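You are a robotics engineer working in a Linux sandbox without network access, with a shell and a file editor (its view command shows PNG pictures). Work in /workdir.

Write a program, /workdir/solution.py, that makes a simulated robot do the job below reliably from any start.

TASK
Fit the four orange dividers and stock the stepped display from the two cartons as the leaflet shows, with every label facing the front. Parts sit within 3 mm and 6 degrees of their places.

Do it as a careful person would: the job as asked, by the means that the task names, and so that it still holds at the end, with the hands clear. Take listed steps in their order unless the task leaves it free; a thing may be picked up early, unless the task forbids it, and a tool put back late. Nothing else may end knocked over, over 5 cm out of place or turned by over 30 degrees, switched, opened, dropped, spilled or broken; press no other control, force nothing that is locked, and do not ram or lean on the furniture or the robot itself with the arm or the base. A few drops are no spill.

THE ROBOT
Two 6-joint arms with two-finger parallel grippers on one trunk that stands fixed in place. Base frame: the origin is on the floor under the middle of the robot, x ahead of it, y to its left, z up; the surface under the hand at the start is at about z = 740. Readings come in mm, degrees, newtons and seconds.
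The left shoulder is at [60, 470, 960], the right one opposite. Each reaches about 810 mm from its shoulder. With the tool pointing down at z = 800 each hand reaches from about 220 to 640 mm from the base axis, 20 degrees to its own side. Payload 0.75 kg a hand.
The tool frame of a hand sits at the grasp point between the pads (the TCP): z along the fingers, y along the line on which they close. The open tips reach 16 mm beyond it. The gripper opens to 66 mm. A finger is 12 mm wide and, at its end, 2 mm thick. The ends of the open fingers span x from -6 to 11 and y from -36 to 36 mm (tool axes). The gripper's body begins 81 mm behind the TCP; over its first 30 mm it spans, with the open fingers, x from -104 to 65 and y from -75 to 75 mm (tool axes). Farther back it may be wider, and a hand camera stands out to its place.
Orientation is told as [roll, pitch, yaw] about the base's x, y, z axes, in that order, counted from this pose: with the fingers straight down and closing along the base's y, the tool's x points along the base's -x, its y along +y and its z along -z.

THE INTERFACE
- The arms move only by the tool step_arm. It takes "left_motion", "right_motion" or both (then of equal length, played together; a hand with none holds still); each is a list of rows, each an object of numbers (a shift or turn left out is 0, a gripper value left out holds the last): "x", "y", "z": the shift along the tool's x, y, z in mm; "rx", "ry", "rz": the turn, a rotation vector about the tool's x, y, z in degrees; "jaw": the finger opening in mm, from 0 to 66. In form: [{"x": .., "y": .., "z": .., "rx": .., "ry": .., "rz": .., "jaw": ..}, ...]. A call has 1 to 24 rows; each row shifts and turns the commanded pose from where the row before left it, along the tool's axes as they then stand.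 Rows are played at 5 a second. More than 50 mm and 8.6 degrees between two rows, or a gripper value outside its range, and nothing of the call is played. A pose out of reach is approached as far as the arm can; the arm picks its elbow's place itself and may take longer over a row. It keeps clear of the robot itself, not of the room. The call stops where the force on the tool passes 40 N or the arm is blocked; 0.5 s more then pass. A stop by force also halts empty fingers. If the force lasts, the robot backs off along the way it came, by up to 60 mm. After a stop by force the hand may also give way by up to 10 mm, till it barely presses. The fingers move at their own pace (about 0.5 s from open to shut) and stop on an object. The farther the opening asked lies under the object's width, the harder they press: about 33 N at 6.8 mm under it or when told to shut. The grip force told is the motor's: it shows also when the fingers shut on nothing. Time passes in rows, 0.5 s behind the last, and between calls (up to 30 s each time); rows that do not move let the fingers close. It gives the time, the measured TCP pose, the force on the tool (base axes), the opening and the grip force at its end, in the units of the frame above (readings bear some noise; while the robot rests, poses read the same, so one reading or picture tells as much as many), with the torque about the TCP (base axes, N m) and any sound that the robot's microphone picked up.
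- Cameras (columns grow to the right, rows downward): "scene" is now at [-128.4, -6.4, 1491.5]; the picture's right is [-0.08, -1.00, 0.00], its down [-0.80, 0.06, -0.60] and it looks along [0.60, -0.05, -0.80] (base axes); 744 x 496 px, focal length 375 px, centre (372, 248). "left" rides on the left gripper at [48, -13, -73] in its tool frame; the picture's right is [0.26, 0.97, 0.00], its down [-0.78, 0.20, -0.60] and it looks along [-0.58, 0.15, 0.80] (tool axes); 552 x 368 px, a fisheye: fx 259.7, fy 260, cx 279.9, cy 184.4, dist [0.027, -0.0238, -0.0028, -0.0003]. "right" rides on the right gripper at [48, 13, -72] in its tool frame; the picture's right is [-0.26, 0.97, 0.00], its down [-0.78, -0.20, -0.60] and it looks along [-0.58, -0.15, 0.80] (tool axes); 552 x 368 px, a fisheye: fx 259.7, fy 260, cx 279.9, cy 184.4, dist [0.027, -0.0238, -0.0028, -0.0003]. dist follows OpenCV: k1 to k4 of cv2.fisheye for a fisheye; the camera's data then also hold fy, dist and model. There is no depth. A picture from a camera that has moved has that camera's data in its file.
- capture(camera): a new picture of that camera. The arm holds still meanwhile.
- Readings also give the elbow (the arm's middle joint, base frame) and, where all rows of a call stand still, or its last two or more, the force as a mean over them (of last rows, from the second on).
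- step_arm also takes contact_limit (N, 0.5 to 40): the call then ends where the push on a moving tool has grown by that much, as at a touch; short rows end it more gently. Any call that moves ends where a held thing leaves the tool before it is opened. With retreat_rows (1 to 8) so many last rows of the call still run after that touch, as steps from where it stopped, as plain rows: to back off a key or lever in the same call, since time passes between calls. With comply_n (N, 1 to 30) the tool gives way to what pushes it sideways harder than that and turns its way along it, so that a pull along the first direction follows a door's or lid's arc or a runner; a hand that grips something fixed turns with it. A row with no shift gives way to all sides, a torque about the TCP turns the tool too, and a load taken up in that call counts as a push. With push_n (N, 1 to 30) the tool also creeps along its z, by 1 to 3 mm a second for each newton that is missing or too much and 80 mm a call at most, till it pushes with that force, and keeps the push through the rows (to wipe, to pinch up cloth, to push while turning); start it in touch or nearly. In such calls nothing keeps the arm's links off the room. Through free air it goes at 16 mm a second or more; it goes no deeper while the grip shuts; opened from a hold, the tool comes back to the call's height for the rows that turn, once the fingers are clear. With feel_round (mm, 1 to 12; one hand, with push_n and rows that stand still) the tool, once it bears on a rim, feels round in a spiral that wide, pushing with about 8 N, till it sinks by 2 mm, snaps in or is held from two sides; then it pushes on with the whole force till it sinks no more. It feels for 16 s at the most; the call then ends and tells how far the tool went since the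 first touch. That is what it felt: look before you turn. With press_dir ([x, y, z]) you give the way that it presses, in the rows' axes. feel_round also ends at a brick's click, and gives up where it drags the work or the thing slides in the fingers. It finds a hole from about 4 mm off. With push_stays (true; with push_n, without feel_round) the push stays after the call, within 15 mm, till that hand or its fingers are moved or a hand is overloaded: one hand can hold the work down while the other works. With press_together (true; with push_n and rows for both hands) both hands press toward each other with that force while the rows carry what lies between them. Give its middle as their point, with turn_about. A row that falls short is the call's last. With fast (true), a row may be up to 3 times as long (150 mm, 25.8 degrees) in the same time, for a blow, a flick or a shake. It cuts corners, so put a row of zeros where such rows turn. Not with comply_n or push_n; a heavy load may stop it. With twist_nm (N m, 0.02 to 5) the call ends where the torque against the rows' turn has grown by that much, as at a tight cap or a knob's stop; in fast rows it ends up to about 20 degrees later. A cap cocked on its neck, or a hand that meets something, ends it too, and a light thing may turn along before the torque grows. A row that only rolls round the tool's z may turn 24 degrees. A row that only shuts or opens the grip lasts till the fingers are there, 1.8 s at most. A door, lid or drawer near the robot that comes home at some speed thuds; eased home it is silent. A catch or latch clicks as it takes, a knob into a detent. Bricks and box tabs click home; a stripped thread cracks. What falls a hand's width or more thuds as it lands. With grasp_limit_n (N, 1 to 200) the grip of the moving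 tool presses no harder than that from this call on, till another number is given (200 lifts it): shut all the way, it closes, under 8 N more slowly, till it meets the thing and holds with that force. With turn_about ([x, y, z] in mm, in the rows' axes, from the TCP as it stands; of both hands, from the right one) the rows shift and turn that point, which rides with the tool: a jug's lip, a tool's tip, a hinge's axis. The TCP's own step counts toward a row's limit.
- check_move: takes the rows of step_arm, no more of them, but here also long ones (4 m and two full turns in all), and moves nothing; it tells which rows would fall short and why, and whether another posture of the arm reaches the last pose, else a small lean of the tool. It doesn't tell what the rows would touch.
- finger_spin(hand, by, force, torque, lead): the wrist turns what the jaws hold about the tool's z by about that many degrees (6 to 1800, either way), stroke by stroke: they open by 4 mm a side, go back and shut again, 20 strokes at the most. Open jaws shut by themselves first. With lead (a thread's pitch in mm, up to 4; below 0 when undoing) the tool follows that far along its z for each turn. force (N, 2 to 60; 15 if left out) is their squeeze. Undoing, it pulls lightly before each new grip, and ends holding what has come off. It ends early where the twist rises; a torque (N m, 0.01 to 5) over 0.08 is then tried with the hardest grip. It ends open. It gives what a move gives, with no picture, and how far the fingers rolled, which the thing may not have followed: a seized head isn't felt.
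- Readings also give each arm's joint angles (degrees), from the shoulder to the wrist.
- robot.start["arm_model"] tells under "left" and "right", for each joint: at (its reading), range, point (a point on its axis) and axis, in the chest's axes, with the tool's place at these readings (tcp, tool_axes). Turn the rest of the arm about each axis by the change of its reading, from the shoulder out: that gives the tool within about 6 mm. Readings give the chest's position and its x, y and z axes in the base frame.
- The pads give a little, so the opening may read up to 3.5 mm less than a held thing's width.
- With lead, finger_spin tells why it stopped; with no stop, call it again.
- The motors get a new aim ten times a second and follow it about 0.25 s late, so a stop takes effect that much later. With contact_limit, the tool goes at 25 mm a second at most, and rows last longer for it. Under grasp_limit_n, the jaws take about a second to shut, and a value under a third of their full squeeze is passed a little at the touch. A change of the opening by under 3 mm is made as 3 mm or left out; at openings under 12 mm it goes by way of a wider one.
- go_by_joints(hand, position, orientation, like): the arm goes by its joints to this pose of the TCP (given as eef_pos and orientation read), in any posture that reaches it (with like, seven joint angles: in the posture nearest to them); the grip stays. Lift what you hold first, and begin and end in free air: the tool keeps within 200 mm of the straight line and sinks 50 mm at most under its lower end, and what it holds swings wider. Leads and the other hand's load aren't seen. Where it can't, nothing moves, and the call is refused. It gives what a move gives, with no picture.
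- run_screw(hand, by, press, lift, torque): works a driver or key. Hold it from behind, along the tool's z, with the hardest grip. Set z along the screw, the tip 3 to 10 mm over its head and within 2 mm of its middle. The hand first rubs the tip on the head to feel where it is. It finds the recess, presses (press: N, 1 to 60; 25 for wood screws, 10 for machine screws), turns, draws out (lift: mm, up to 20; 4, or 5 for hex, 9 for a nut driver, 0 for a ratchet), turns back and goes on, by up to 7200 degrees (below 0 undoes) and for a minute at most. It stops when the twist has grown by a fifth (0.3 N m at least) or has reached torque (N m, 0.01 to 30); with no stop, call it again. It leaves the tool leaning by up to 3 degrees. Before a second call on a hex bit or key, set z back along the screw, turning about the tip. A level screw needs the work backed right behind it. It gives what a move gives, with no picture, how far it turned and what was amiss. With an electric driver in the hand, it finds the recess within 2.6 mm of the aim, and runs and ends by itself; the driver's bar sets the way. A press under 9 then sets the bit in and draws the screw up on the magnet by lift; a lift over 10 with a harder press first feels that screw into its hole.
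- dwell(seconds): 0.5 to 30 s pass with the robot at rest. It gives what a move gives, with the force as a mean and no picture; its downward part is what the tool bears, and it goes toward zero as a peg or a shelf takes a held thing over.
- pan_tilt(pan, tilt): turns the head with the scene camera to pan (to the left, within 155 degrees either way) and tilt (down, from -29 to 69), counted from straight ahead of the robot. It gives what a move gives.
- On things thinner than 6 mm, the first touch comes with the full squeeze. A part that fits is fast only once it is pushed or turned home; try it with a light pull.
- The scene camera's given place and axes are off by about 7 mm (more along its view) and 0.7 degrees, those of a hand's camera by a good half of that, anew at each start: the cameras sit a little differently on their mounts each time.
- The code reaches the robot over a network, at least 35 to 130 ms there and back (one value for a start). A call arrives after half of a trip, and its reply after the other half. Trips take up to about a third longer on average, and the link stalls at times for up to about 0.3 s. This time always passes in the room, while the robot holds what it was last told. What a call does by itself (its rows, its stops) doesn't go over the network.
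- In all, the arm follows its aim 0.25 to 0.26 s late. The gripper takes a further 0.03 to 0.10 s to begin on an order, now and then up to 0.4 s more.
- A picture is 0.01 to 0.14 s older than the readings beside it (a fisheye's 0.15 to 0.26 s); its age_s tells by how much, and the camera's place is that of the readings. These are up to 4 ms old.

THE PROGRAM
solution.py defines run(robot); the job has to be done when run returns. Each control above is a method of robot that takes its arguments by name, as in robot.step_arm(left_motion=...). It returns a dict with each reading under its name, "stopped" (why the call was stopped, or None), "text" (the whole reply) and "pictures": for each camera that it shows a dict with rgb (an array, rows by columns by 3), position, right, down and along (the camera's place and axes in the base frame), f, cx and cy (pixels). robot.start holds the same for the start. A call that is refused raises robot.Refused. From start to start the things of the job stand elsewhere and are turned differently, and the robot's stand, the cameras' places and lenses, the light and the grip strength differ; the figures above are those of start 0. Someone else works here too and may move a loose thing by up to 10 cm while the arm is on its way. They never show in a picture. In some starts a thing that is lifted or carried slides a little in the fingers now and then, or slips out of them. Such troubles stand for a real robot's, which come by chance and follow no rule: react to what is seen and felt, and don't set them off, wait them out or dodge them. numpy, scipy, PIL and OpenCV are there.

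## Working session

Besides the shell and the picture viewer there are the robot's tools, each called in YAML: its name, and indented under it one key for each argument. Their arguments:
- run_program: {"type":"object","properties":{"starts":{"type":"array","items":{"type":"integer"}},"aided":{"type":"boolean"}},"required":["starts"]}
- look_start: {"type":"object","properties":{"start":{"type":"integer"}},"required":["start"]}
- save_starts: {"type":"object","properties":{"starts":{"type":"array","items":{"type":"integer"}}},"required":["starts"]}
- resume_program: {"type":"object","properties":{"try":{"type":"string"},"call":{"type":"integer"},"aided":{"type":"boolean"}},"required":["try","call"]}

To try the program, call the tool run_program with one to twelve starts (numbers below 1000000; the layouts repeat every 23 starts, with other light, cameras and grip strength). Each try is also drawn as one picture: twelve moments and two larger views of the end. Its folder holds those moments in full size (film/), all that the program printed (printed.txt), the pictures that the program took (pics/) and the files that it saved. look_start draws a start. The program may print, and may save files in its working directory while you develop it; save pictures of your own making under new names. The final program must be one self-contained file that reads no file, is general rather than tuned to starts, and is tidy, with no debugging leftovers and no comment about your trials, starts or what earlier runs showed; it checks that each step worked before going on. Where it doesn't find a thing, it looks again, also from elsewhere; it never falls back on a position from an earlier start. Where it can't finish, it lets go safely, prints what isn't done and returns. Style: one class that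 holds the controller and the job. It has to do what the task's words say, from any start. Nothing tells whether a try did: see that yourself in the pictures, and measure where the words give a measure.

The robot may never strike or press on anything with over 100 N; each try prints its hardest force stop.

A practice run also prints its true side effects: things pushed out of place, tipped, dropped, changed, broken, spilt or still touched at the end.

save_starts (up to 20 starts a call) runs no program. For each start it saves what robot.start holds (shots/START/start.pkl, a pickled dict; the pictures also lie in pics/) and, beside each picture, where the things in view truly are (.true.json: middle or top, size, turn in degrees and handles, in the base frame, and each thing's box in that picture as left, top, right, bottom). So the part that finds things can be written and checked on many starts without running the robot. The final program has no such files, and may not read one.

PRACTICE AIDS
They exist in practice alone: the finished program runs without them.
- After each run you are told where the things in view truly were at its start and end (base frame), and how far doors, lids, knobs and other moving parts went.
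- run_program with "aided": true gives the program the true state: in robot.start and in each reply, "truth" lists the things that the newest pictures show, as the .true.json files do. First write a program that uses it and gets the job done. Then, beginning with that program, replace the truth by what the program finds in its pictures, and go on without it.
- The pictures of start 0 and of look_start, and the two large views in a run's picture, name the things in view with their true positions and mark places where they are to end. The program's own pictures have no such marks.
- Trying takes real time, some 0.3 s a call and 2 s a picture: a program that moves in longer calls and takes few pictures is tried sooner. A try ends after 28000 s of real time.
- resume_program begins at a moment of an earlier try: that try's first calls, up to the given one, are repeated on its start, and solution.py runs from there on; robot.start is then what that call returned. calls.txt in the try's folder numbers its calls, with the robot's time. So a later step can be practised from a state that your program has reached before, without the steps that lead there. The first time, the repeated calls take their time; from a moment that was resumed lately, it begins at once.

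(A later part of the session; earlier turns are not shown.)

```bash
cd /workdir/w && wc -l p[1-8]_*.py && grep -n '.\{121,\}' p[1-8]_*.py | grep -v p2_sheet | head; cat o.txt | tail -40
```

```text
   201 p1_geom.py
   110 p2_models.py
    38 p2_sheet.py
    18 p2_tail.py
   158 p3_see.py
   273 p4_fit.py
   170 p4_survey.py
   126 p5_arm.py
    81 p6_plan.py
   333 p7_robot.py
   615 p8_job.py
  2123 total
030_start461 | 58 |  1 |  5 | tal 0 | tal 2 | gel 0 | can 1 | can 0 | too 1 | too 5 | tub 1 | tub 0 | glu 0 |  0 | div 1 | div 1 | div 0 | div 0 | 28s
030_start462 | 56 |  0 |  1 | tal 0 | tal 0 | gel 0 | can 0 | can 1 | too 0 | too 0 | tub 0 | tub 0 | glu 0 |  28 [463.   4. 737.] h19 m0.15 | div 0 | div 3 | div 1 | div 0 | 44s
030_start462 | 645 |  1 |  0 |  0 | div 0 | 15s
030_start462 | 661 |  0 |  0 |  0 | div 0 | 15s
030_start462 | 677 |  0 |  0 |  0 | div 0 | 15s
030_start462 | 693 |  0 |  0 |  1 | div 0 | 15s
030_start462 | 709 |  0 |  0 |  0 | div 0 | 16s
030_start462 | 725 |  0 |  0 |  1 | div 0 | 16s
030_start463 | 58 |  1 |  0 | tal 0 | tal 1 | gel 0 | can 0 | can 0 | too 0 | too 0 | tub 0 | tub 2 | glu 0 |  1 | div 1 | div 0 | div 1 | div 1 | 28s
030_start464 | 57 |  2 |  3 | tal 0 | tal 0 | gel 1 | can 0 | can 0 | too 0 | too 0 | tub 1 | tub 0 | glu 1 |  1 | div 0 | div 0 | div 0 | div 1 | 24s
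030_start468 | 58 |  1 |  0 | tal 0 | tal 0 | gel 0 | can 0 | can 0 | too 0 | too 0 | tub 0 | tub 1 | glu 1 |  0 | div 0 | div 0 | div 0 | div 0 | 32s
030_start469 | 60 |  0 |  0 | tal 0 | tal 0 | gel 0 | can 0 | can 0 | too 0 | too 0 | tub 0 | tub 0 | glu 0 |  4 | div 1 | div 1 | div 1 | div 0 | 44s
030_start469 | 208 |  0 |  1 | tal 0 | tal 1 | gel 0 | can 0 | can_L 4 | too 0 | too 1 | tub 0 | tub 0 | glu 1 |  0 | 38s
030_start469 | 272 |  1 |  0 | tal 0 | tal 0 | gel 1 | can_L 4 | too 0 | too 0 | tub 0 | tub 0 | glu 1 |  5 | 39s
030_start469 | 299 |  4 |  0 | tal 0 | tal 1 | gel 0 | can_L 6 | too 1 | too 0 | tub 0 | tub 0 | glu 0 |  1 | 38s
030_start469 | 323 |  0 |  0 | tal 1 | tal 1 | gel 0 | can_L 6 | too 0 | too 0 | tub 1 | tub 0 | glu 1 |  0 | 39s
030_start469 | 350 |  0 |  0 | tal 2 | tal 0 | gel 0 | can_L 3 | too 0 | too 1 | tub 1 | tub 1 | glu 1 |  0 | 41s
030_start469 | 374 |  0 |  0 | tal 2 | tal 1 | gel 0 | can_L 4 | too 0 | too 1 | tub 0 | tub 1 | glu 0 |  0 | 41s
030_start469 | 408 |  0 |  0 | tal 2 | tal 0 | gel 2 | can_L 4 | too 0 | too 0 | tub 0 | tub 0 | glu 0 |  0 | 46s
030_start469 | 495 |  0 |  1 | tal 0 | can_L 7 [228. -58. 740.] h-88 m0.24 | too 0 | too 0 | tub 0 | tub 0 | glu 2 |  0 | 36s
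030_start469 | 520 |  1 |  1 | tal 0 | can_L 4 | too 0 | too 0 | tub 0 | tub 0 | glu 1 |  0 | 36s
030_start469 | 545 |  0 |  1 | tal 0 | can_L 5 | too 0 | too 0 | tub 2 | tub 0 | glu 0 |  0 | 35s
030_start469 | 591 |  0 |  0 | tal 0 | can_L 4 | too 0 | too 0 | tub 0 | tub 0 | glu 0 |  0 | 36s
030_start469 | 636 |  4 |  0 | tal 1 | can_L 7 [227. -58. 740.] h-87 m0.26 | too 0 | too 0 | tub 2 | tub 0 | glu 0 |  0 | 40s
030_start474 | 57 |  6 [ 634. -422.  741.] h-9 m0.41 |  1 | tal 1 | tal 0 | gel 2 | can 0 | can 0 | too 1 | too 0 | tub 0 | tub 0 | glu 0 |  0 | div 0 | div 0 | div 0 | div 1 | 25s
031 | 264 |  0 |  0 | tal 0 | tal 0 | gel 2 | can_L 4 | too 0 | too 0 | tub 0 | tub 0 | glu 1 |  0 | 41s
031 | 284 |  1 |  0 | tal 0 | tal 1 | gel 1 | can_L 0 | too 0 | too 0 | tub 0 | tub 0 | glu 0 |  1 | 41s
031 | 457 |  0 |  1 | tal 0 | tal 0 | gel 0 | can 1 | too 1 | too 0 | tub 0 | tub 0 | glu 0 |  0 | 40s
```

```bash
cd /workdir/w && pkill -f sv2.py; export OMP_NUM_THREADS=1 OPENBLAS_NUM_THREADS=1; (timeout 550 python3 mock.py "(0,9)" > o1.txt 2>&1 &) ; cat p8_job.py | sed -n 1,330p
```

```text
    # -------------------------------------------------------------- looking at a thing

    def on_display(self, thing):
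        spot = carry(inverse(self.display.pose), thing.pose[:3, 3])
        return np.all((DISPLAY.low < spot)[:2] & (spot < DISPLAY.high)[:2])

    def surroundings(self, thing):
        """What may hide a standing thing; the slots of the rest are not known exactly enough to tell what they hide."""
        if thing.shape is not DIVIDER or self.on_display(thing):
            return self.obstacles(thing)
        on_table = pose((*thing.pose[:2, 3], self.display.pose[2, 3]), Z * heading(thing.pose))
        return self.obstacles(thing) + [Record(shape=COLLAR, pose=on_table)]

    def stances(self, thing):
        """The poses in which to look for a thing; a divider may rest on the rim of its slot or lean in its mouth."""
        for place in self.places:
            slot = self.display.pose @ place.pose
            if thing.shape is place.shape is DIVIDER and norm(slot[:3, 3] - thing.pose[:3, 3]) < 25:
                tilts = ((0, 0, 0), (3, 6, -11), (-3, 6, 11), (0, 12, 0))
                return [slot @ pose((x, 0, z), Y * tilt) for x, z, tilt in tilts] + [leaning(slot, 18)]
        return [thing.pose]

    def look(self, hand, thing, span, any_heading=False):
        """Finds a thing in a new picture; gives the fit, or None if it is not where it was thought to be."""
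        view = self.snap(hand)
        shelved = self.on_display(thing)
        if shelved:
            self.register(view, self.obstacles())
        rise = 0.4 if shelved and thing.shape.labels else 2.5
        scenery = self.surroundings(thing)
        trials = [locate(view, Record(shape=thing.shape, pose=stance), scenery, span, rise, any_heading)
                  for stance in self.stances(thing)]
        found = max(trials, key=lambda trial: trial.match)
        least_label, least_match = (0.85, 1.5 - found.label) if thing.shape is BOX else (0.65, 0.43)
        unmoved = thing.known and norm(found.pose[:2, 3] - thing.pose[:2, 3]) < 2
        if found.label < least_label and found.match < least_match - 0.1 * unmoved:
            return None
        if any_heading:
            thing.known = found.label > 0.6 or thing.shape is DIVIDER
        two_faced = thing.shape is DIVIDER or thing.shape is CAN and any_heading
        away = X if thing.shape is DIVIDER else found.pose[:3, 3] - shoulder(hand)
        thing.pose, found.view = turned(found.pose, 180 * (two_faced and found.pose[:3, 0] @ away < 0)), view
        return found

    def viewpoints(self, thing):
        """Hands and poses from which to see a thing, each with its cost and the spots that it sees; their normals."""
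        form, scenery = thing.shape, self.obstacles()
        sides = ring(np.arange(0, 360, 15), 1, 1)
        spots = np.array([(*side * form.high[:2], form.high[2] * share)
                          for side in sides for share in (0.2, 0.35, 0.5)])
        normals = np.repeat(np.c_[sides, np.zeros(len(sides))], 3, 0)
        if form is BOX:
            spots[::3, 2], normals[::3] = form.high[2], Z
        elif form is DIVIDER:
            spots[:, 2], normals = spots[:, 2] + 20, np.sign(normals.round(3)) * Y
        spots, normals = carry(thing.pose, spots), normals @ thing.pose[:3, :3].T
        middle, out = carry(thing.pose, form.middle), []
        for hand, mount in MOUNTS.items():
            for azimuth, pitch, distance in spread(range(-100, 101, 20), (-10, 0, 12, 28, 44), (150, 185, 220)):
                tool = tool_pose((0, 0, 0), azimuth, pitch)
                eye = middle - distance * (tool @ mount)[:3, 2]
                tool = shifted(tool, eye - (tool @ mount)[:3, 3])
                cost = (self.strain(hand, tool) / 4 + distance / 300 + max(0, pitch - 12) / 25
                        + 0.2 * self.arms[hand].parked)
                if np.isfinite(cost):
                    facing = (normals * unit(eye - spots)).sum(1) > 0.35
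                    clear = cast(eye, unit(spots - eye), scenery)[0] > norm(spots - eye) - 8
                    out.append(Record(hand=hand, tool=tool, cost=cost, sees=facing & clear))
        return out, normals

    def inspect(self, thing, span=15):
        """Looks at a thing from above and from several sides, till its place and its front are known.

        A bottle's label that does not show is taken to be on the side that could not be seen.
        """
        options, normals = self.viewpoints(thing)
        interest, labels, side = 1 - 0.6 * normals[:, 0], [], thing.known or thing.shape is not CAN
        for turn in range(5):
            options.sort(key=lambda option: option.cost - 1.5 * (option.sees @ interest / 20) ** 0.5)
            while options and self.clearance(options[0].hand, joints_for(options[0].hand, options[0].tool),
                                             OPEN, self.obstacles()) < 16:
                options.pop(0)
            if not options or turn == 3 and not labels:
                break
            best = options.pop(0)
            self.visit(best.hand, best.tool, OPEN)
            if found := self.look(best.hand, thing, 7 if labels else span + 7 * turn, any_heading=not thing.known):
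                labels.append(found.label)
                if thing.known and not side:
                    side = sticker_side(found.view, thing, self.obstacles(thing))
                    thing.pose = turned(thing.pose, 180 * (side < 0))
                if thing.known and side and (max(labels) > 0.5 or thing.shape not in ROUND):
                    return
            interest = interest * np.where(best.sees, 0.15, 1)
        if not labels:
            self.missed.append(thing)
            raise Trouble(f'the {thing.shape.name} is not where it was')
        if thing.shape in FALLEN:
            hidden = not thing.known and max(labels) < 0.5 and interest @ normals @ thing.pose[:3, 0] > 0
            thing.pose, thing.known = turned(thing.pose, 180 * hidden), max(labels) > 0.5

    def watch_load(self, hand):
        """Sees how the held thing sits in the fingers, against a portrait that is taken while it still stands."""
        if not self.grips(hand):
            raise Trouble(f'the {hand} hand has lost its load')
        thing, view = self.arms[hand].held, self.snap(hand)
        thing.pose, scenery = view.tool @ thing.in_hand, self.obstacles(thing)
        if self.on_display(thing):
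            self.register(view, scenery + [thing])
        if thing.portrait is None:
            spreads = (0.1, 0.5, 0.1, 1, 0.05, 1 if thing.shape is DIVIDER else 0.1)
            thing.pose = fit_held(view, thing.shape, thing.pose, carry(view.tool, thing.grasp.contact), scenery,
                                  (0.1, 1, 1, 4, 0.05, 2) if thing.shape is BOX else spreads, (9, 6, 6, 4, 3, 3)).pose
            thing.portrait = portrait(view, thing, scenery)
        else:
            thing.pose = view.pose @ inverse(thing.camera) @ thing.in_hand
            thing.pose = locate_held(view, thing, scenery).pose
        thing.camera, thing.in_hand = inverse(view.tool) @ view.pose, inverse(view.tool) @ thing.pose

    # -------------------------------------------------------------- planning

    def stations(self, thing):
        """Poses at which a thing can be set down and taken anew: on the free table, or for a divider in its rest."""
        if thing.shape is DIVIDER:
            rests = [other for other in self.things if other.shape is REST]
            slots = [thing.pose @ pose(Y * REST_PITCH * count) for count in (-3, -2, -1, 1, 2, 3)]
            return [slot for slot in slots if gaps(carry(slot, X * [[-25], [25]]), rests).max() < 12
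                    and gaps(carry(slot, DIVIDER.middle[None]), self.obstacles(thing, *rests))[0] > 15]
        spots = [(x, y, self.display.pose[2, 3]) for x in (300, 350, 400) for y in range(-300, 301, 75)]
        others = [self.display] + [other for other in self.things if other is not thing]
        spots = [spot for spot in spots if gaps(spot + Z[None] * 10, others, 200)[0] > 45 + norm(thing.shape.high[:2])]
        return [pose(spot, Z * turn) for spot in spots for turn in range(-180, 180, 20)]

    def in_the_way(self, thing, frame):
        """The goods and dividers that a thing would overlap at this pose."""
        points = carry(frame, np.vstack([thing.shape.edge, thing.shape.edge / 2 + thing.shape.middle / 2]))
        return [other for other in self.obstacles(thing) if other.shape in GOODS and gaps(points, [other]).min() < -3]

    def lying_on(self, thing):
        above = self.in_the_way(thing, shifted(thing.pose, 10 * Z))
        return [other for other in above if other.pose[2, 3] > thing.pose[2, 3] + 20]

    def room(self, hand, thing, tool, grasp, jaw):
        """The least gap between the hand and other things as it comes to a thing or leaves it."""
        poses = np.array([tool, backed(tool, grasp, STAND_OFF / 2), backed(tool, grasp), shifted(tool, Z * LIFT / 2)])
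        return min(self.clearance(hand, joints, jaw, self.obstacles(thing)) for joints in joints_for(hand, poses))

    def opening(self, hand, thing, tool, grasp):
        """The opening that keeps the fingers farthest from both the thing and its neighbours."""
        jaws = np.minimum(grasp.width + np.array([10, 14, 18, 24]), OPEN)
        return max(jaws, key=lambda jaw: min((jaw - grasp.width) / 2,
                                             self.room(hand, thing, tool, grasp, jaw) + jaw / 100))

    def plan(self, thing, goal, direct=True):
        """The first leg of the cheapest way to take a thing to its goal, directly or by a station on the table.

        A fallen bottle is stood up on any station first.
        """
        form, stations = thing.shape, self.stations(thing)
        if self.lying_on(thing) or direct and not form.upright and self.in_the_way(thing, goal):
            return None
        goals = [station @ inverse(form.own) for station in stations] if form.upright else [goal]
        frames, split = np.array([thing.pose] + goals + stations), 1 + len(goals)
        options = [(hand, grasp) for hand in SIDES for grasp in form.grasps]
        costs = np.full((len(frames), len(options)), np.inf)
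        for rows in (slice(split), slice(split, None)):
            for hand, columns in zip(SIDES, np.split(np.arange(len(options)), 2)):
                useful = np.isfinite(costs[:split, columns]).any(0) | (rows.stop == split)
                strains = self.strain(hand, frames[rows, None, None] @ form.tools[useful], form.weight)
                own_costs = np.array([grasp.cost / 2 for grasp in form.grasps])[useful]
                costs[rows, columns[useful]] = strains @ (1, 0.25, 0.25) + own_costs
        useful = np.flatnonzero(np.isfinite(costs[:split]).any(0))
        options, costs, checked = [options[k] for k in useful], costs[:, useful], set()
        while options and goals:
            first, second = costs[0] + costs, costs[1:split].min(0) + costs
            remainder = np.r_[np.inf, np.full(len(goals), 0 if direct else np.inf), second[split:].min(1) + 1.5]
            totals = first.min(1) + remainder
            best = totals.argmin()
            if not np.isfinite(totals[best]):
                break
            there, onward = first[best].argmin(), second[best].argmin()
            fresh = {(0, there), (best, there)}
            if best >= split:
                fresh |= {(best, onward), (1 + costs[1:split, onward].argmin(), onward)}
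            if fresh <= checked:
                hand, grasp = options[there]
                return Record(thing=thing, hand=hand, grasp=grasp, target=frames[best], last=best < split,
                              cost=totals[best])
            for row, column in fresh - checked:
                hand, grasp = options[column]
                gap = self.room(hand, thing, frames[row] @ grasp.tool, grasp, grasp.width + 11)
                costs[row, column] += np.inf if gap < 0.5 else max(0, 11 - gap) ** 2 / 35 + 3 * max(0, 3 - gap)
            checked |= fresh
        return None

    def plan_leaning(self, thing, slot):
        """The plan with the least lean that brings a divider well within reach of a far slot."""
        for roll in range(6, 22, 2):
            if self.plan(thing, leaning(slot, roll - 1)):
                return self.plan(thing, leaning(slot, roll))
        return None

    # -------------------------------------------------------------- taking and setting down

    def pick(self, hand, thing, grasp):
        """Looks at a thing once more from close by, grips it and checks the grip."""
        arm, form = self.arms[hand], thing.shape
        tool = thing.pose @ grasp.tool
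        self.visit(hand, backed(tool, grasp), self.opening(hand, thing, tool, grasp))
        if not self.look(hand, thing, 7):
            raise Trouble(f'the {form.name} is not where it was')
        tool = thing.pose @ grasp.tool
        if joints_for(hand, tool)[1] - self.errors[OWN[hand]][1] > COMMAND_RANGE[1][1] + 0.5:
            raise Trouble(f'the {form.name} is out of reach')
        self.glide(hand, backed(tool, grasp, 0.6 * STAND_OFF), stride=7)
        for again in range(4):
            self.glide(hand, backed(tool, grasp, 8), tool, stride=5 if again else 8)
            miss = difference(self.tool(hand), tool)[:3] @ tool[:3, :3]
            self.trace('reach', miss.round(1))  # DEV
            if np.all(np.abs(miss) < (2.5, 1.5, 2.5)):
                break
        if norm(miss) > 8:
            raise Trouble(f'the fingers do not get round the {form.name}')
        self.send(hand, [], 0, rest=7, grasp_limit_n=form.squeeze)
        if abs(arm.jaw - grasp.width + 1.5) > (6 if grasp.width > 10 else 2.2):
            raise Trouble(f'the fingers closed to {arm.jaw} mm on the {form.name}')
        here = self.tool(hand)
        arm.held, thing.in_hand = thing, inverse(here) @ thing.pose
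        thing.in_hand[1, 3] -= carry(thing.in_hand @ grasp.tool, grasp.contact)[1]
        thing.grasp, thing.origin, thing.portrait = grasp, thing.pose, None
        self.watch_load(hand)

    def holding(self, hand, grasp, target):
        """The tool pose that sets the held thing on the target: upright, or leaning if the hand needs the room."""
        thing, planned = self.arms[hand].held, target @ grasp.tool
        exact, jaw = target @ inverse(thing.in_hand), self.arms[hand].jaw + 10
        wanted = min(self.room(hand, thing, planned, grasp, jaw) - 2, 6)
        for share in (0, 0.25, 0.5, 0.75, 1):
            tool = nudged(exact, np.r_[0, 0, 0, share * difference(exact, planned)[3:]], target[:3, 3])
            tool[2, 3] += foot(thing.shape, target)[2] - foot(thing.shape, tool @ thing.in_hand)[2]
            if np.isfinite(self.strain(hand, tool)) and self.room(hand, thing, tool, grasp, jaw) > wanted:
                break
        return tool

    def miss(self, hand, target):
        """How far the foot of the held thing is from the target."""
        thing = self.arms[hand].held
        return foot(thing.shape, target) - foot(thing.shape, self.tool(hand) @ thing.in_hand)

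    def swinging_room(self, hand, grasp, target):
        """How high over the target the held thing is clear of everything, even if it has swung in the fingers."""
        thing = self.arms[hand].held
        swung = [pose(grasp.contact, Y * angle) @ pose(-grasp.contact) @ thing.in_hand for angle in (-12, 12)]
        points = np.vstack([carry(frame, thing.shape.edge) for frame in swung])
        for height in range(LIFT, 140, 16):
            tool = pulled_in(hand, shifted(target @ grasp.tool, Z * height))
            if gaps(carry(tool, points), self.obstacles(thing)).min() > 2:
                break
        return height

    def hover(self, hand, grasp, target, tolerance):
        """Lowers the held thing again and again, till it is seen to hang just over the target."""
        thing, over = self.arms[hand].held, shifted(target, Z * 1.2)
        if norm(difference(self.tool(hand) @ thing.in_hand, target)) > 10:
            height = LIFT if thing.shape is DIVIDER else self.swinging_room(hand, grasp, target)
            self.bring(hand, target @ grasp.tool, height)
            if height > LIFT:
                self.visit(hand, pulled_in(hand, shifted(self.holding(hand, grasp, target), Z * LIFT)))
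            self.glide(hand, shifted(self.holding(hand, grasp, target), Z * 14))
            if self.miss(hand, target)[2] < -35:
                raise Trouble(f'the {thing.shape.name} meets something on its way down')
        tool = self.holding(hand, grasp, over)

        def within(slack):
            miss = self.miss(hand, over)
            self.trace('hop', miss.round(1), difference(self.tool(hand), tool)[3:].round(1))  # DEV
            return norm(miss[:2]) < tolerance + slack and abs(miss[2]) < 1.1 + tolerance / 8 + slack

        for hop in range(30):
            self.glide(hand, shifted(tool, Z * 7), tool, stride=4.6)
            if within(0.06 * hop) or hop % 4 == 3:
                self.send(hand, [], rest=1)
                self.watch_load(hand)
                if within(0.06 * hop + 0.4):
                    return
                tool = self.holding(hand, grasp, over)
        raise Trouble(f'the {thing.shape.name} cannot be set down')

    def put(self, hand, grasp, target, tolerance=6):
        self.hover(hand, grasp, target, tolerance)
        self.release(hand, grasp, target)

    def lift(self, hand):
        """Lifts the held thing as far as there is room; where the shoulder is too weak for it, draws it nearer."""
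        arm, here = self.arms[hand], self.tool(hand)
        rest = arm.held.origin[2, 3] + LIFT - (here @ arm.held.in_hand)[2, 3]
        if rest < 10:
            return
        stages = [raised(hand, here, rest * share) for share in (1 / 3, 2 / 3, 1)]
        room = [min(self.clearance(hand, joints_for(hand, stage), arm.jaw, self.obstacles(arm.held), arm.held), 4)
                for stage in stages]
        lifted, inward = stages[np.argmax(room + np.arange(3))], unit(shoulder(hand) - here[:3, 3]) * [1, 1, 0]
        for nearer in (0, 15, 30, 45):
            self.glide(hand, shifted(lifted, nearer * inward), rest=0)
            self.trace('lift', nearer, round(lifted[2, 3] - self.tool(hand)[2, 3]))  # DEV
            if lifted[2, 3] - self.tool(hand)[2, 3] < 22:
                return
        raise Trouble(f'the {arm.held.shape.name} does not come up')

    def bring(self, hand, tool, height):
        """Lifts the held thing, carries it to so high over a pose of the tool, and looks at it."""
        self.lift(hand)
        self.visit(hand, pulled_in(hand, shifted(tool, Z * height)))
        self.watch_load(hand)

    def insert(self, hand, grasp, target):
        """Takes a divider to its slot and lets go of it once it is seen to have sunk in, and not beside it."""
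        thing = self.arms[hand].held
        if lean(target) > 3 and norm(difference(self.tool(hand) @ thing.in_hand, target)) < 10:
            return self.shove(hand, grasp, target)
        self.bring(hand, target @ grasp.tool, LIFT + 20)
        for aside in (0, 0, 1.5, -1.5, 0, 2.5, -2.5):
            if self.swung(thing) < 14:
                self.glide(hand, shifted(self.holding(hand, grasp, target), Z * (SLOT_DEPTH + 14)), rest=3)
                self.watch_load(hand)
            if self.swung(thing) >= 14:
                self.tip_back(hand, grasp, self.swung(thing))
                self.bring(hand, target @ grasp.tool, LIFT + 20)
            elif self.sink(hand, grasp, target @ pose(aside * Y)):
```

```bash
cd /workdir/w && cat p8_job.py | sed -n 331,620p
```

```text
                self.watch_load(hand)
                if abs(self.miss(hand, target) @ target[:3, 1]) < 5:
                    return self.shove(hand, grasp, self.settled(thing))
        raise Trouble('the divider does not go into its slot')

    def swung(self, thing):
        """By how many degrees a held divider has swung nose down in the fingers."""
        return difference(inverse(thing.grasp.tool), thing.in_hand)[4]

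    def sink(self, hand, grasp, target):
        """Lowers a divider a few times and works it to and fro; tells whether it went down as deep as a slot."""
        tool, offset = self.holding(hand, grasp, target), np.zeros(3)
        self.glide(hand, shifted(tool, Z * (SLOT_DEPTH + 6)), stride=4, free=False)
        for hop in range(4):
            rises = SLOT_DEPTH + np.array([7, 2, -7][hop == 0:])
            self.glide(hand, *(shifted(tool, offset + Z * rise) for rise in rises), stride=4.6, free=False)
            miss = self.miss(hand, target)
            self.trace('hop', miss.round(1), difference(self.tool(hand), tool)[3:].round(1))  # DEV
            if -miss[2] < SLOT_DEPTH - 3 or hop >= 2 and abs(miss @ target[:3, 1]) < 2:
                sways = (0,) if hop < 2 else (0, 4, -5, 0)
                self.glide(hand, *(shifted(tool, offset / 2 + sway * target[:3, 0] - Z * 4) for sway in sways),
                           stride=4, rest=3, free=False)
                self.trace('seat', self.miss(hand, target).round(1))  # DEV
                if self.miss(hand, target)[2] > -4:
                    return True
            offset[:2] = np.clip(offset + 0.5 * miss, -4, 4)[:2]
        return False

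    def settled(self, thing):
        """A divider's pose moved along its slot toward the lower end, if the other end rests on the slot's rim."""
        slope = thing.pose[2, 0]
        return shifted(thing.pose, -7 * np.sign(slope) * (abs(slope) > 0.06) * thing.pose[:3, 0] * [1, 1, 0])

    def shove(self, hand, grasp, target):
        """Slides the held divider along its slot to the target, and lets it drop in."""
        tool = target @ inverse(self.arms[hand].held.in_hand)
        if norm(difference(self.tool(hand), tool)) > 3:
            self.glide(hand, tool, stride=3, free=False)
        self.release(hand, grasp, target)

    def lean_in(self, hand, grasp, target):
        """Sets a divider leaning into the mouth of a far slot, and rights it with one finger so that it drops in."""
        arm, inward = self.arms[hand], -SIDES[hand]
        for _ in range(6):
            self.hover(hand, grasp, shifted(target, Z * 6), 0.8)
            self.glide(hand, shifted(self.tool(hand), -8 * Z), stride=3, rest=3, free=False)
            self.watch_load(hand)
            self.trace('dip', self.miss(hand, target).round(1), arm.held.pose[2, :2])  # DEV
            if self.miss(hand, target)[2] > -2 and abs(arm.held.pose[2, 0]) < 0.05:
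                break
        else:
            raise Trouble('the divider misses its slot')
        slot = self.stances(arm.held)[0]
        tools = np.array([slot @ tool_pose((-18, inward, 38), inward * azimuth, 60) @ pose((0, inward * 7, -FINGERTIP))
                          for azimuth in range(8, 36, 2)])
        tool = tools[np.isfinite(self.strain(hand, tools)).argmax()]
        self.send(hand, [], 14, rest=2)
        arm.held.pose, arm.held = slot, None
        self.glide(hand, tool, stride=3, free=False)
        self.glide(hand, backed(tool, grasp), rest=3)

    def tip_back(self, hand, grasp, swing):
        """Draws a divider that has swung nose down over the back tier's lip, which turns it back in the fingers."""
        thing, strokes = self.arms[hand].held, []
        pivot = carry(inverse(thing.in_hand), grasp.contact)
        for y in (-170, -90, -47, -5, 70, 120, 170):
            lip = self.display.pose @ pose((BACK_LIP[0], y, BACK_LIP[1]))
            frames = [lip @ pose(turn=Y * angle) @ pose(-24 * X) for angle in np.linspace(swing, 0, 8)]
            tools = np.array([pose(carry(frame, pivot), (lip @ grasp.tool)[:3, :3]) @ pose(-grasp.contact)
                              for frame in frames])
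            gap = min(self.clearance(hand, joints, 4, self.obstacles(thing)) for joints in joints_for(hand, tools))
            if gap > 5 and not self.in_the_way(thing, frames[-1]):
                strokes.append((self.strain(hand, tools).max(), y, tools, frames[-1]))
        if not strokes or not np.isfinite(min(strokes)[0]):
            raise Trouble('the divider has swung round in the fingers')
        tools, level = min(strokes)[2:]
        self.visit(hand, pulled_in(hand, shifted(tools[0], 25 * X + 30 * Z)))
        self.glide(hand, shifted(tools[0], 25 * X + 2 * Z), *tools, shifted(tools[-1], -3 * Z), stride=4, free=False)
        thing.in_hand = inverse(tools[-1]) @ level

    def release(self, hand, grasp, target):
        """Opens the fingers and backs away; a bottle that was picked up lying stands from now on."""
        arm = self.arms[hand]
        thing, here = arm.held, self.tool(hand)
        left_at = here @ thing.in_hand
        if lean(target) > 45:
            left_at, target = left_at @ thing.shape.own, target @ thing.shape.own
            thing.shape, thing.known = thing.shape.upright, False
        thing.pose = pose((*left_at[:2, 3], target[2, 3]), Z * heading(left_at))
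        self.send(hand, [], self.opening(hand, thing, here, grasp), rest=3)
        arm.held = None
        self.glide(hand, backed(here, grasp), rest=3)

    def roll_out(self, thing):
        """Rolls a fallen bottle away from the robot's base with the shut fingers: from behind, or else by its top."""
        middle, radius, strokes = carry(thing.pose, thing.shape.middle), thing.shape.high[2] / 2, []
        for behind, height, cost in ((radius + 9, -0.1 * radius, 0), (0.4 * radius, 0.6 * radius, 2)):
            for hand in SIDES:
                for azimuth, slant in spread(range(-180, 180, 30), (5, 15, 25)):
                    tool = pose(middle + (-behind, 0, height), Y * slant) @ tool_pose(FINGERTIP * Z, azimuth, 0)
                    tools = np.array([tool @ pose(-55 * Z), tool, shifted(tool, X * (290 - middle[0] + behind))])
                    gap = min(self.clearance(hand, joints, 0, self.obstacles(thing))
                              for joints in joints_for(hand, tools))
                    if gap > 2 and np.isfinite(effort := self.strain(hand, tools).max()):
                        strokes.append(Record(hand=hand, tools=tools, cost=cost + effort + slant / 25 - min(gap, 5)))
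        if strokes:
            stroke = min(strokes, key=lambda stroke: stroke.cost)
            self.trace('roll', stroke.hand, stroke.tools[1], stroke.cost, len(strokes))  # DEV
            self.visit(stroke.hand, stroke.tools[0], 0)
            self.things.remove(thing)
            self.glide(stroke.hand, *stroke.tools[1:], stroke.tools[2] @ pose(-60 * Z), stride=4, free=False)
            raise Trouble(f'the {thing.shape.name} lay against the base')

    # -------------------------------------------------------------- the job

    def is_home(self, thing, place, tolerance):
        """Whether a thing is within so many mm and twice as many degrees of a place, or a divider in its slot."""
        off = difference(self.display.pose @ place.pose, thing.pose)
        if thing.shape is DIVIDER:
            straight = abs(thing.pose[2, 0]) < 0.06 and abs(thing.pose[1, 0]) < 0.1
            return straight and norm(off[:2]) < 3.5 and abs(off[2]) < 2.5
        straight = thing.shape is place.shape and abs(off[5]) < 2 * tolerance
        return straight and norm(off[:2]) < tolerance and abs(off[2]) < 3

    def choose(self, place):
        """Gives the place one of the free things of its kind, so that the others can reach their places too."""
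        places = [other for other in self.places if other.shape is place.shape and other.thing is None]
        taken = [other.thing for other in self.places]
        free = [thing for thing in self.things if thing.shape.name == place.shape.name and thing not in taken]
        if not free:
            raise Trouble(f'no {place.shape.name} is in sight')
        costs = np.zeros((len(places), len(free)))
        for row, column in np.ndindex(costs.shape if len(free) > 1 else (0, 0)):
            goal = self.display.pose @ places[row].pose
            leg = self.plan(free[column], goal)
            cost = 0 if norm(free[column].pose[:3, 3] - goal[:3, 3]) < 25 else 5 + (leg.cost if leg else 30)
            costs[row, column] = 1.5 * cost - 200 if places[row] is place else cost
        pairs = dict(zip(*linear_sum_assignment(costs)))
        place.thing = free[pairs[places.index(place)]]

    def make_room(self, thing, goal):
        """Plans to set aside what takes up a thing's goal, lies on the thing or keeps the hand from it."""
        near = [other for other in self.obstacles(thing) if other.shape in GOODS and not other.home
                and norm(other.pose[:2, 3] - thing.pose[:2, 3]) < 150]
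        near.sort(key=lambda other: other.pose[0, 3] / 2 + norm(other.pose[:2, 3] - thing.pose[:2, 3])
                  - other.shape.high[2])
        for other in self.in_the_way(thing, goal) + self.lying_on(thing) + near:
            place = next(place for place in self.places[::-1]
                         if place.shape.name == other.shape.name and place.thing in (None, other))
            other.home = False
            if not other.known:
                self.inspect(other)
            if leg := self.plan(other, self.display.pose @ place.pose, direct=False):
                return leg
        raise Trouble(f'the {thing.shape.name} cannot be brought to its place')

    def fill(self, place):
        """Brings a thing to the place, and takes it up again till it is seen to stand there exactly."""
        if place.thing is None:
            self.choose(place)
        thing, correction, misses = place.thing, np.zeros(6), 0
        if thing.shape.upright and thing.pose[0, 3] - BASE.shape.high[0] < 75 * abs(thing.pose[1, 0]):
            self.roll_out(thing)
        for _ in range(10):
            if not thing.known:
                self.inspect(thing)
            if self.is_home(thing, place, min(1.2 + 0.2 * misses, 2.3)):
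                thing.home = True
                return
            goal = self.display.pose @ place.pose
            off = difference(thing.pose, goal)
            close = thing.shape is not DIVIDER and norm(off) < 10
            caught = thing.shape is DIVIDER and abs(thing.pose[2, 0]) > 0.06 and norm(off[:3]) < 15
            leg = caught and misses < 3 and self.plan(thing, self.settled(thing))
            leg = leg or self.plan(thing, nudged(goal, correction))
            far = not leg and thing.shape is DIVIDER and self.plan_leaning(thing, goal)
            leg = leg or far or self.make_room(thing, goal)
            self.trace('leg', leg)  # DEV
            self.pick(leg.hand, leg.thing, leg.grasp)
            if leg.thing.shape is not DIVIDER:
                self.put(leg.hand, leg.grasp, leg.target, 0.7 if leg.last else 6)
            else:
                (self.lean_in if far and leg.last else self.insert)(leg.hand, leg.grasp, leg.target)
            if leg.last:
                self.inspect(thing, 7)
                correction += close * np.clip(difference(thing.pose, goal), -3, 3) * [0.4, 0.4, 0, 0, 0, 0.4]
                misses += 1
        raise Trouble(f'the {place.shape.name} does not stay in its place')

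    def list_places(self):
        """The places in the leaflet's order, and within each of its steps the farthest first."""
        def distance(place):
            return min(norm((self.display.pose @ place.pose)[:2, 3] - shoulder(hand)[:2]) for hand in SIDES)

        steps = [[Record(shape=form, pose=pose(spot), thing=None, troubles=0) for form, *spot in step]
                 for step in STEPS]
        self.places = [place for step in steps for place in sorted(step, key=distance, reverse=True)]

    def open_places(self):
        return [place for place in self.places if not (place.thing and place.thing.home)]

    def recheck(self):
        """Looks once more at everything in the display."""
        for place in self.places:
            if place.thing and place.thing.home:
                place.thing.home = False
                self.inspect(place.thing, 7)
                place.thing.home = place.thing.known and self.is_home(place.thing, place, 2.6)

    def grips(self, hand):
        """Whether the thing that the hand took is still between its fingers."""
        arm = self.arms[hand]
        return arm.held and arm.jaw > (0.6 * arm.held.grasp.width if arm.held.shape is not DIVIDER else SHUT)

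    def let_go(self, hand):
        """Puts what the hand still holds back, or else on the table, and takes the hand clear."""
        arm = self.arms[hand]
        thing = arm.held
        for attempt in range(4):
            with suppress(Trouble):
                if self.grips(hand):
                    self.send(hand, [], rest=8)
                if self.grips(hand):
                    spare = sorted(self.stations(thing), key=lambda spot: self.strain(hand, spot @ thing.grasp.tool))
                    self.glide(hand, raised(hand, self.tool(hand), 25), free=False)
                    set_down = self.insert if thing.shape is DIVIDER else self.put
                    set_down(hand, thing.grasp, spare[0] if spare and attempt else thing.origin)
        if arm.held and arm.jaw > SHUT:
            with suppress(Trouble):
                self.send(hand, [shifted(arm.aim, -Z * depth) for depth in range(10, 250, 10)], contact_limit=8)
        if not arm.parked:
            if arm.held:
                self.things.remove(thing)
            here, arm.held = self.tool(hand), None
            self.send(hand, [], min(max(arm.jaw + 12, 30), OPEN), rest=3)
            if self.clearance(hand, self.joints(hand), arm.jaw, self.obstacles()) < 40:
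                with suppress(Trouble):
                    self.glide(hand, raised(hand, here @ pose(-20 * Z), 30), free=False)
        self.park(hand)

    def work(self):
        """Fills the places in their order; after any trouble it frees the hands and surveys the table anew."""
        checked = fresh = False
        for _ in range(90):
            waiting = [place for place in self.open_places() if place.troubles < 10]
            if not waiting and checked:
                return
            try:
                if not fresh:
                    for hand in SIDES:
                        self.let_go(hand)
                    self.survey()
                    fresh = True
                if waiting:
                    checked = False
                    self.fill(waiting[0])
                else:
                    self.recheck()
                    checked = True
            except (Trouble, ValueError) as trouble:
                print(f'Looking again: {trouble}.')
                fresh = False
                for place in waiting[:1]:
                    place.troubles += 1

    def run(self):
        """Does the job; whatever happens, it ends by freeing the hands and telling what is not done."""
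        try:
            self.find_display()
            self.survey(close=False)
            for hand in SIDES:
                self.calibrate(hand)
            self.list_places()
            self.work()
        except Exception as trouble:
            print(f'Giving up: {trouble}.')
        for hand in SIDES:
            try:
                self.let_go(hand)
            except Trouble as trouble:
                print(f'The {hand} hand may not be clear: {trouble}.')
        if not self.places:
            print('Not done: the dividers and all of the goods.')
        for place in self.open_places():
            print(f'Not done: the {place.shape.name} at {place.pose[:2, 3]} in the display.')
```

```bash
cd /workdir/w && cat p7_robot.py
```

```text
# ------------------------------------------------------------------ the robot and its job

# What is calibrated: the display's x, y, z and heading, and for each arm its joints' offsets,
# their give under load and the camera's seat on the hand.
OWN = {'left': slice(4, 19), 'right': slice(19, 34)}
ERROR_SPREAD = np.array([15, 15, 2, 1.5] + [1, 1, 1, 2.5, 2.5, 2.5, 0.1, 0.2, 0.4, 4, 4, 4, 0.4, 0.4, 0.4] * 2)
SIGHTING_NOISE = np.diag(np.square([0.25, 0.25, 0.25, 0.06, 0.06, 0.06]))
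# Views for the calibration: ahead of and beside the display's origin, height, azimuth inward, pitch.
CALIBRATION_VIEWS = ((-70, 130, 240, 10, 0), (-30, 40, 165, 0, 0), (20, 170, 180, 50, 0), (0, 0, 150, 40, 25),
                     (-70, 60, 125, -20, 15), (-50, 120, 120, 0, 40), (10, 50, 130, 70, 35), (-40, 20, 115, 0, 55))
# Views for the survey: x, y to the arm's side, height, azimuth outward, pitch.
SURVEY_VIEWS = ((350, 170, 1010, -35, -8), (460, 270, 1010, 40, 0), (520, 480, 1010, -40, 0))


class Stocker:
    """Controls the robot and does the job."""

    def __init__(self, robot):
        self.robot = robot
        self.arms = {hand: Record(bias=np.zeros(6), doubt=1, way=np.zeros(6), held=None, parked=False, lost=False)
                     for hand in SIDES}
        self.errors, self.sightings = np.zeros(len(ERROR_SPREAD)), []
        self.display = Record(shape=DISPLAY, pose=pose((520, 0, TABLE)))
        self.display_guess = self.display.pose
        self.things, self.places, self.missed = [], [], []
        self.note(robot.start)
        for hand, arm in self.arms.items():
            arm.aim = arm.read
            arm.mount = inverse(arm.read) @ make_view(robot.start['pictures'][hand]).pose

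    def call(self, control, **arguments):
        try:
            return getattr(self.robot, control)(**arguments)
        except self.robot.Refused as refusal:
            raise Trouble(f'{control} was refused: {refusal}') from refusal

    # -------------------------------------------------------------- where the hands truly are

    def note(self, reply):
        """Keeps the readings of a reply."""
        for hand, arm in self.arms.items():
            turn = Rotation.from_euler('xyz', reply[hand + '_orientation'], degrees=True).as_matrix()
            arm.read = pose(reply[hand + '_eef_pos'], turn * [-1, 1, -1])
            arm.jaw = reply[hand + '_grip_width']
            arm.posture = {name: list(reply[f'{hand}_{key}']) for name, key in (
                ('position', 'eef_pos'), ('orientation', 'orientation'), ('like', 'joint angles'))}

    def slack(self, hand, torques, errors):
        """True joint angles less the read ones."""
        own = errors[OWN[hand]]
        return own[:6] + torques * [0, own[6], own[7], own[8], own[8], 0]

    def tool(self, hand, read=None, errors=None):
        """The true pose of the tool, by the calibration."""
        joints = joints_for(hand, self.arms[hand].read if read is None else read)
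        torques = loads(chain(hand, joints))
        return chain(hand, joints + self.slack(hand, torques, self.errors if errors is None else errors))[-1]

    def misfit(self, sighting, errors):
        """How far a camera was seen to be from where the calibration puts it."""
        mount = nudged(self.arms[sighting.hand].mount, errors[OWN[sighting.hand]][9:])
        if sighting.read is None:
            return difference(mount, sighting.camera)
        display = nudged(self.display_guess, np.r_[errors[:3], 0, 0, errors[3]])
        return difference(self.tool(sighting.hand, sighting.read, errors) @ mount, display @ sighting.camera)

    def learn(self, hand, read, camera, evidence):
        """Adds a camera pose as seen against the display, or with no reading against the fingers."""
        sighting = Record(hand=hand, read=read, camera=camera,
                          weight=np.linalg.solve(np.eye(6) + evidence @ SIGHTING_NOISE, evidence))
        self.sightings.append(sighting)
        for each in self.sightings if len(self.sightings) % 8 == 0 else [sighting]:
            now = self.misfit(each, self.errors)
            each.rates = np.zeros((6, len(self.errors)))
            for k in np.r_[:4, OWN[each.hand]]:
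                each.rates[:, k] = (now - self.misfit(each, self.errors + 0.01 * np.eye(len(self.errors))[k])) / 0.01
        for _ in range(2):
            matrix, vector = np.diag(1 / ERROR_SPREAD ** 2), -self.errors / ERROR_SPREAD ** 2
            for each in self.sightings:
                off = self.misfit(each, self.errors)
                trust = 1 / (1 + off @ each.weight @ off / 30) if hasattr(each, 'settled') else 1
                matrix += trust * each.rates.T @ each.weight @ each.rates
                vector += trust * each.rates.T @ each.weight @ off
            self.errors = self.errors + np.linalg.solve(matrix, vector)
            sighting.settled = True
        self.display.pose = nudged(self.display_guess, np.r_[self.errors[:3], 0, 0, self.errors[3]])

    # -------------------------------------------------------------- pictures

    def fingers(self, hand, tool):
        half = self.arms[hand].jaw / 2
        return [Record(shape=form, pose=tool @ pose(Y * side * half)) for side, form in FINGERS.items()]

    def snap(self, hand):
        """A picture by the hand's camera, posed by the calibration."""
        view, arm = make_view(self.call('capture', camera=hand)['pictures'][hand]), self.arms[hand]
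        view.read, view.tool = arm.read, self.tool(hand)
        view.pose = view.guess = view.tool @ nudged(arm.mount, self.errors[OWN[hand]][9:])
        view.blockers = self.fingers(hand, view.tool)
        return view

    def register(self, view, scenery):
        """Corrects a picture's pose by the display in it; a large correction has to match clearly better."""
        trials = []
        for shift, turn, wide, bonus in ((1.5, 0.3, (), 0.06), (2, 0.5, (12, 12), 0)):
            view.pose, view.firm = view.guess, firmness(*[shift] * 3, *[turn] * 3)
            fit([view], [self.display], [], scenery, wide + (8, 8, 6, 4, 3, 2, 2))
            trials.append((self.display.match + bonus, view.pose))
        view.pose = max(trials, key=lambda trial: trial[0])[1]

    def sight_fingers(self, hand):
        """Learns the camera's seat on the hand from the fingers in its picture."""
        view = self.snap(hand)
        view.pose = view.guess = inverse(view.tool) @ view.pose
        view.firm, view.blockers = firmness(5, 5, 5, 0.4, 0.4, 0.4), []
        fingers = self.fingers(hand, np.eye(4))
        shifts = spread(*[np.arange(-12, 12.1, 1.5)] * 3)
        scores = sum(edge_scores(view, one, [other], np.array([shifted(one.pose, -shift) for shift in shifts]), 4)
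                     for one, other in (fingers, fingers[::-1]))
        view.pose = shifted(view.pose, shifts[scores.argmax()])
        fit([view], fingers, [], fingers, (8, 8, 8, 5, 5, 5, 3, 3, 3, 2, 2))
        if min(finger.match for finger in fingers) > 0.3:
            self.learn(hand, None, view.pose, view.evidence / 2)

    def sight_display(self, hand):
        """Learns the camera's true pose from the display in its picture; tells whether that was made out."""
        view = self.snap(hand)
        scenery, outcomes = self.obstacles(), []
        known = sum(s.hand == hand and s.read is not None for s in self.sightings)
        starts = [view.pose]
        if known < 3:
            eye, span = view.pose[:3, 3], np.linspace(-1, 1, 15) * (3 if known else 7)
            options = np.array([nudged(self.display.pose, np.r_[0, 0, 0, a, b, c], eye)
                                for a in span for b in span for c in span[::2]])
            starts += [self.display.pose @ inverse(option) @ view.pose for option in likely_displays(view, options)]
        for view.guess in starts:
            view.pose, view.firm = view.guess, firmness(8, 8, 8, 2, 2, 2)
            fit([view], [self.display], [], scenery, (9, 9, 6, 6, 3, 3, 2, 2))
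            outcomes.append((self.display.match, view.pose, view.evidence))
        match, camera, evidence = max(outcomes, key=lambda outcome: outcome[0])
        if match > 0.45:
            self.learn(hand, view.read, inverse(self.display.pose) @ camera, evidence)
        return match > 0.45

    # -------------------------------------------------------------- moving

    def send(self, hand, aims, jaw=None, rest=0, **options):
        """Plays poses as the motors count them, then rests for some rows."""
        arm, rows = self.arms[hand], []
        for aim in aims:
            step = difference(arm.aim, aim)
            count = int(max(norm(step[:3]) / 49, norm(step[3:]) / 8.4)) + 1
            for _ in range(count):
                local = step.reshape(2, 3) @ arm.aim[:3, :3] / count
                rows.append(dict(zip(('x', 'y', 'z', 'rx', 'ry', 'rz'), local.ravel().tolist())))
                arm.aim = nudged(arm.aim, step / count)
        rows += [{'x': 0.0} for _ in range(rest if rows or rest else 1)]
        if jaw is not None:
            rows[0]['jaw'] = float(np.clip(jaw, 0, OPEN))
        for first in range(0, len(rows), 24):
            reply = self.call('step_arm', **{hand + '_motion': rows[first:first + 24]}, **options)
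            self.note(reply)
            if reply['stopped'] or 'out of reach' in reply['text']:
                arm.aim, arm.lost = arm.read, True
                self.trace('stop', reply['stopped'])  # DEV
                raise Trouble(f"the {hand} arm {(reply['stopped'] or 'does not reach so far').split(';')[0]}")

    def follow(self, hand, path, jaw=None, rest=2, free=True):
        """Takes the arm through true joint angles, leading each joint by what holds it back.

        What is left of the error after a move in free air goes into the lead of the next.
        """
        arm, aims, start = self.arms[hand], [], self.joints(hand)
        for before, joints in zip([start, *path], path):
            torques = loads(chain(hand, joints), arm.held.shape.weight if arm.held else 0)
            was, arm.way = arm.way, np.clip(arm.way + (joints - before) / 0.25, -1, 1)
            lead = drag(torques) * arm.way - sag(torques) - self.slack(hand, torques, self.errors) + arm.bias
            for aim in [before] * int(abs(arm.way[1] - was[1]) > 1.2) + [joints]:
                aims.append(chain(hand, np.clip(aim + lead, *COMMAND_RANGE))[-1])
        self.send(hand, aims, jaw, rest)
        arm.doubt = min(arm.doubt + 0.2 + np.abs(path[-1] - start).max() / 20, 2)
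        if rest and free:
            gain = arm.doubt / (arm.doubt + 1)
            arm.bias = np.clip(arm.bias + gain * (path[-1] - self.joints(hand)), -3.5, 3.5)
            arm.doubt *= 1 - gain

    def glide(self, hand, *goals, stride=9, jaw=None, rest=2, free=True):
        """Takes the tool along straight lines."""
        poses = [self.tool(hand)]
        for goal in goals:
            start, step = poses[-1], difference(poses[-1], goal)
            count = int(max(norm(step[:3]), 3 * norm(step[3:])) / stride) + 1
            poses += [between(start, goal, share) for share in np.arange(1, count + 1) / count]
        self.follow(hand, joints_for(hand, np.array(poses[1:])), jaw, rest, free)

    def strain(self, hand, tools, carried=0.0):
        return strain(joints_for(hand, tools) - self.errors[OWN[hand]][:6], carried)

    def joints(self, hand):
        return joints_for(hand, self.tool(hand))

    def obstacles(self, *but):
        shelf = Record(shape=FURNITURE, pose=self.display.pose)
        return [shelf, BASE, self.display] + [thing for thing in self.things if thing not in but]

    def clearance(self, hand, joints, jaw, obstacles, load=None):
        """The least gap between the room and the arm with the thing that it carries."""
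        frames = chain(hand, joints)
        points = arm_points(frames, jaw)
        if load is not None:
            points = np.vstack([points, carry(frames[-1] @ load.in_hand, load.shape.edge[::4])])
        return gaps(points, obstacles).min()

    def swing(self, hand, start, goal, gap_at, least):
        """Joint angles from start to goal in steps that are the shorter the closer things are, and the risk."""
        shift = norm(chain(hand, goal)[-1][:3, 3] - chain(hand, start)[-1][:3, 3])
        length = max(shift, 4 * np.abs(goal - start).max(), 8 * np.abs(goal - start)[:2].max(), 1)
        path, share, risk = [], 0, 0
        while share < 1:
            gap = gap_at(start + share * (goal - start))
            stride = min(np.clip(0.8 * gap, 7, 32), 12 + share * length, 5 + 0.5 * (1 - share) * length)
            risk += stride * (40 * np.exp(-max(gap, -3) / 6) if gap > least else 1000)
            share = min(1, share + stride / length)
            path.append(start + share * (goal - start))
        return path, length + risk

    def travel(self, hand, goal, jaw=None, rest=2):
        """Takes the tool, and what it holds, to a pose by the clearest way."""
        arm, here = self.arms[hand], self.tool(hand)
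        gap_at = partial(self.clearance, hand, jaw=max(jaw or 0, arm.jaw), obstacles=self.obstacles(arm.held),
                         load=arm.held)
        steps = [Z * rise - X * back for rise in (0, 45, 95, 150, 230) for back in (0, 90) if rise or back]
        nodes = [here, goal]
        for end in (here, goal):
            dodges = [(-25, 0, 25), (0, 25, 25), (0, -25, 25)] if gap_at(joints_for(hand, end)) < 8 else []
            nodes += [pulled_in(hand, shifted(end, step)) for step in steps + dodges]
        joints = joints_for(hand, np.array(nodes))
        least = min(3, gap_at(joints[0]), gap_at(joints[1])) - 2
        costs = 60 + norm(np.array(nodes)[:, None, :3, 3] - np.array(nodes)[:, :3, 3])
        costs[:, 2:][:, ~np.isfinite(self.strain(hand, np.array(nodes[2:])))] = np.inf
        paths = {}
        while (way := cheapest_way(costs)) and (fresh := [edge for edge in zip(way, way[1:]) if edge not in paths]):
            for a, b in fresh:
                paths[a, b], cost = self.swing(hand, joints[a], joints[b], gap_at, least)
                costs[a, b] = 60 + cost
        if not way or costs[way[:-1], way[1:]].sum() > 8000:
            raise Trouble(f'the {hand} hand has no clear way')
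        arm.parked = False
        for edge in zip(way, way[1:]):
            self.follow(hand, paths[edge], jaw, rest if edge[1] == 1 else 0)

    def park(self, hand):
        """Takes the arm out of the way; there, after a stop, it is given a known aim again."""
        arm = self.arms[hand]
        if not arm.parked:
            self.travel(hand, tool_pose((320, 590 * SIDES[hand], 1050), 0, 0), rest=0)
            arm.parked = True
        if arm.lost:
            arm.aim, arm.lost, arm.bias = arm.read, False, np.zeros(6)
            self.note(self.call('go_by_joints', hand=hand, **arm.posture))

    def visit(self, hand, goal, jaw=None):
        """Travels with the other arm out of the way, and comes to rest for a picture."""
        self.park('left' if hand == 'right' else 'right')
        self.travel(hand, goal, jaw, rest=3)

    # -------------------------------------------------------------- getting to know the place

    def overview(self):
        """A picture by the head's camera with both arms out of its way."""
        for hand in SIDES:
            self.park(hand)
        return make_view(self.call('capture', camera='scene')['pictures']['scene'])

    def find_display(self):
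        """Looks about with the head till the display is made out."""
        options = np.array([pose((x, y, TABLE), Z * turn) for x in range(420, 660, 3)
                            for y in range(-200, 201, 6) for turn in (-6, -3, 0, 3, 6)])
        for pan, tilt in ((0, 44), (0, 52), (12, 44), (-12, 44)):
            self.call('pan_tilt', pan=pan, tilt=tilt)
            view = self.overview()
            trials = []
            for option in likely_displays(view, options):
                display = Record(shape=DISPLAY, pose=option, guess=option, firm=firmness(30, 30, 0.01, 0.01, 0.01, 4))
                view.pose, view.firm = view.guess, firmness(8, 8, 12, 1, 1, 1)
                fit([view], [display], [display], [display], (5, 5, 5, 3, 3, 2, 2))
                trials.append((display, view.pose))
            display, camera = max(trials, key=lambda trial: trial[0].match)
            if display.match > 0.5:
                self.display, self.display_guess, self.head = display, display.pose, inverse(display.pose) @ camera
                return
        raise Trouble('the display is not in sight')

    def survey(self, close=True):
        """Finds everything that is not yet in its place, by the head's camera and, if close, by those of the hands."""
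        view = self.overview()
        view.pose = view.guess = self.display.pose @ self.head
        view.firm, views = firmness(4, 4, 4, 0.4, 0.4, 0.4), [view]
        before, wanted = [thing for thing in self.things if not thing.home], list(STOCK)
        self.things = [thing for thing in self.things if thing.home]
        fit(views, [self.display], [], self.obstacles(), (5, 5, 3, 3, 2, 2))
        for hand, side in SIDES.items() if close else ():
            for x, y, z, azimuth, pitch in SURVEY_VIEWS:
                self.visit(hand, pulled_in(hand, tool_pose((x, y * side, z), azimuth * side, pitch)), OPEN)
                views.append(self.snap(hand))
        for thing in self.things:
            wanted.remove(thing.shape)
        expected = []
        for form in wanted:
            expected.append(next((thing for thing in before if thing.shape is form and thing not in expected), None))
        self.things += find_things(views, wanted, self.obstacles(), expected, self.missed)
        for place in self.places:
            place.thing = place.thing if place.thing in self.things else None

    def calibrate(self, hand):
        """Learns an arm's errors from views of its own fingers and of the display; views that fail are taken again."""
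        side, views = SIDES[hand], list(CALIBRATION_VIEWS)
        self.travel(hand, tool_pose((340, 200 * side, 1020), -20 * side, -10))
        for jaw in (OPEN, 40, 14):
            self.send(hand, [], jaw, rest=2)
            self.sight_fingers(hand)
        for ahead, beside, height, azimuth, pitch in CALIBRATION_VIEWS * 2:
            if (ahead, beside, height, azimuth, pitch) in views:
                spot = self.display.pose @ tool_pose((ahead, beside * side, height), -azimuth * side, pitch)
                with suppress(Trouble):
                    self.travel(hand, pulled_in(hand, spot), jaw=OPEN, rest=3)
                    if self.sight_display(hand):
                        views.remove((ahead, beside, height, azimuth, pitch))
        self.park(hand)
        if len(views) > len(CALIBRATION_VIEWS) / 2:
            raise Trouble(f'the {hand} camera does not make out the display')
```

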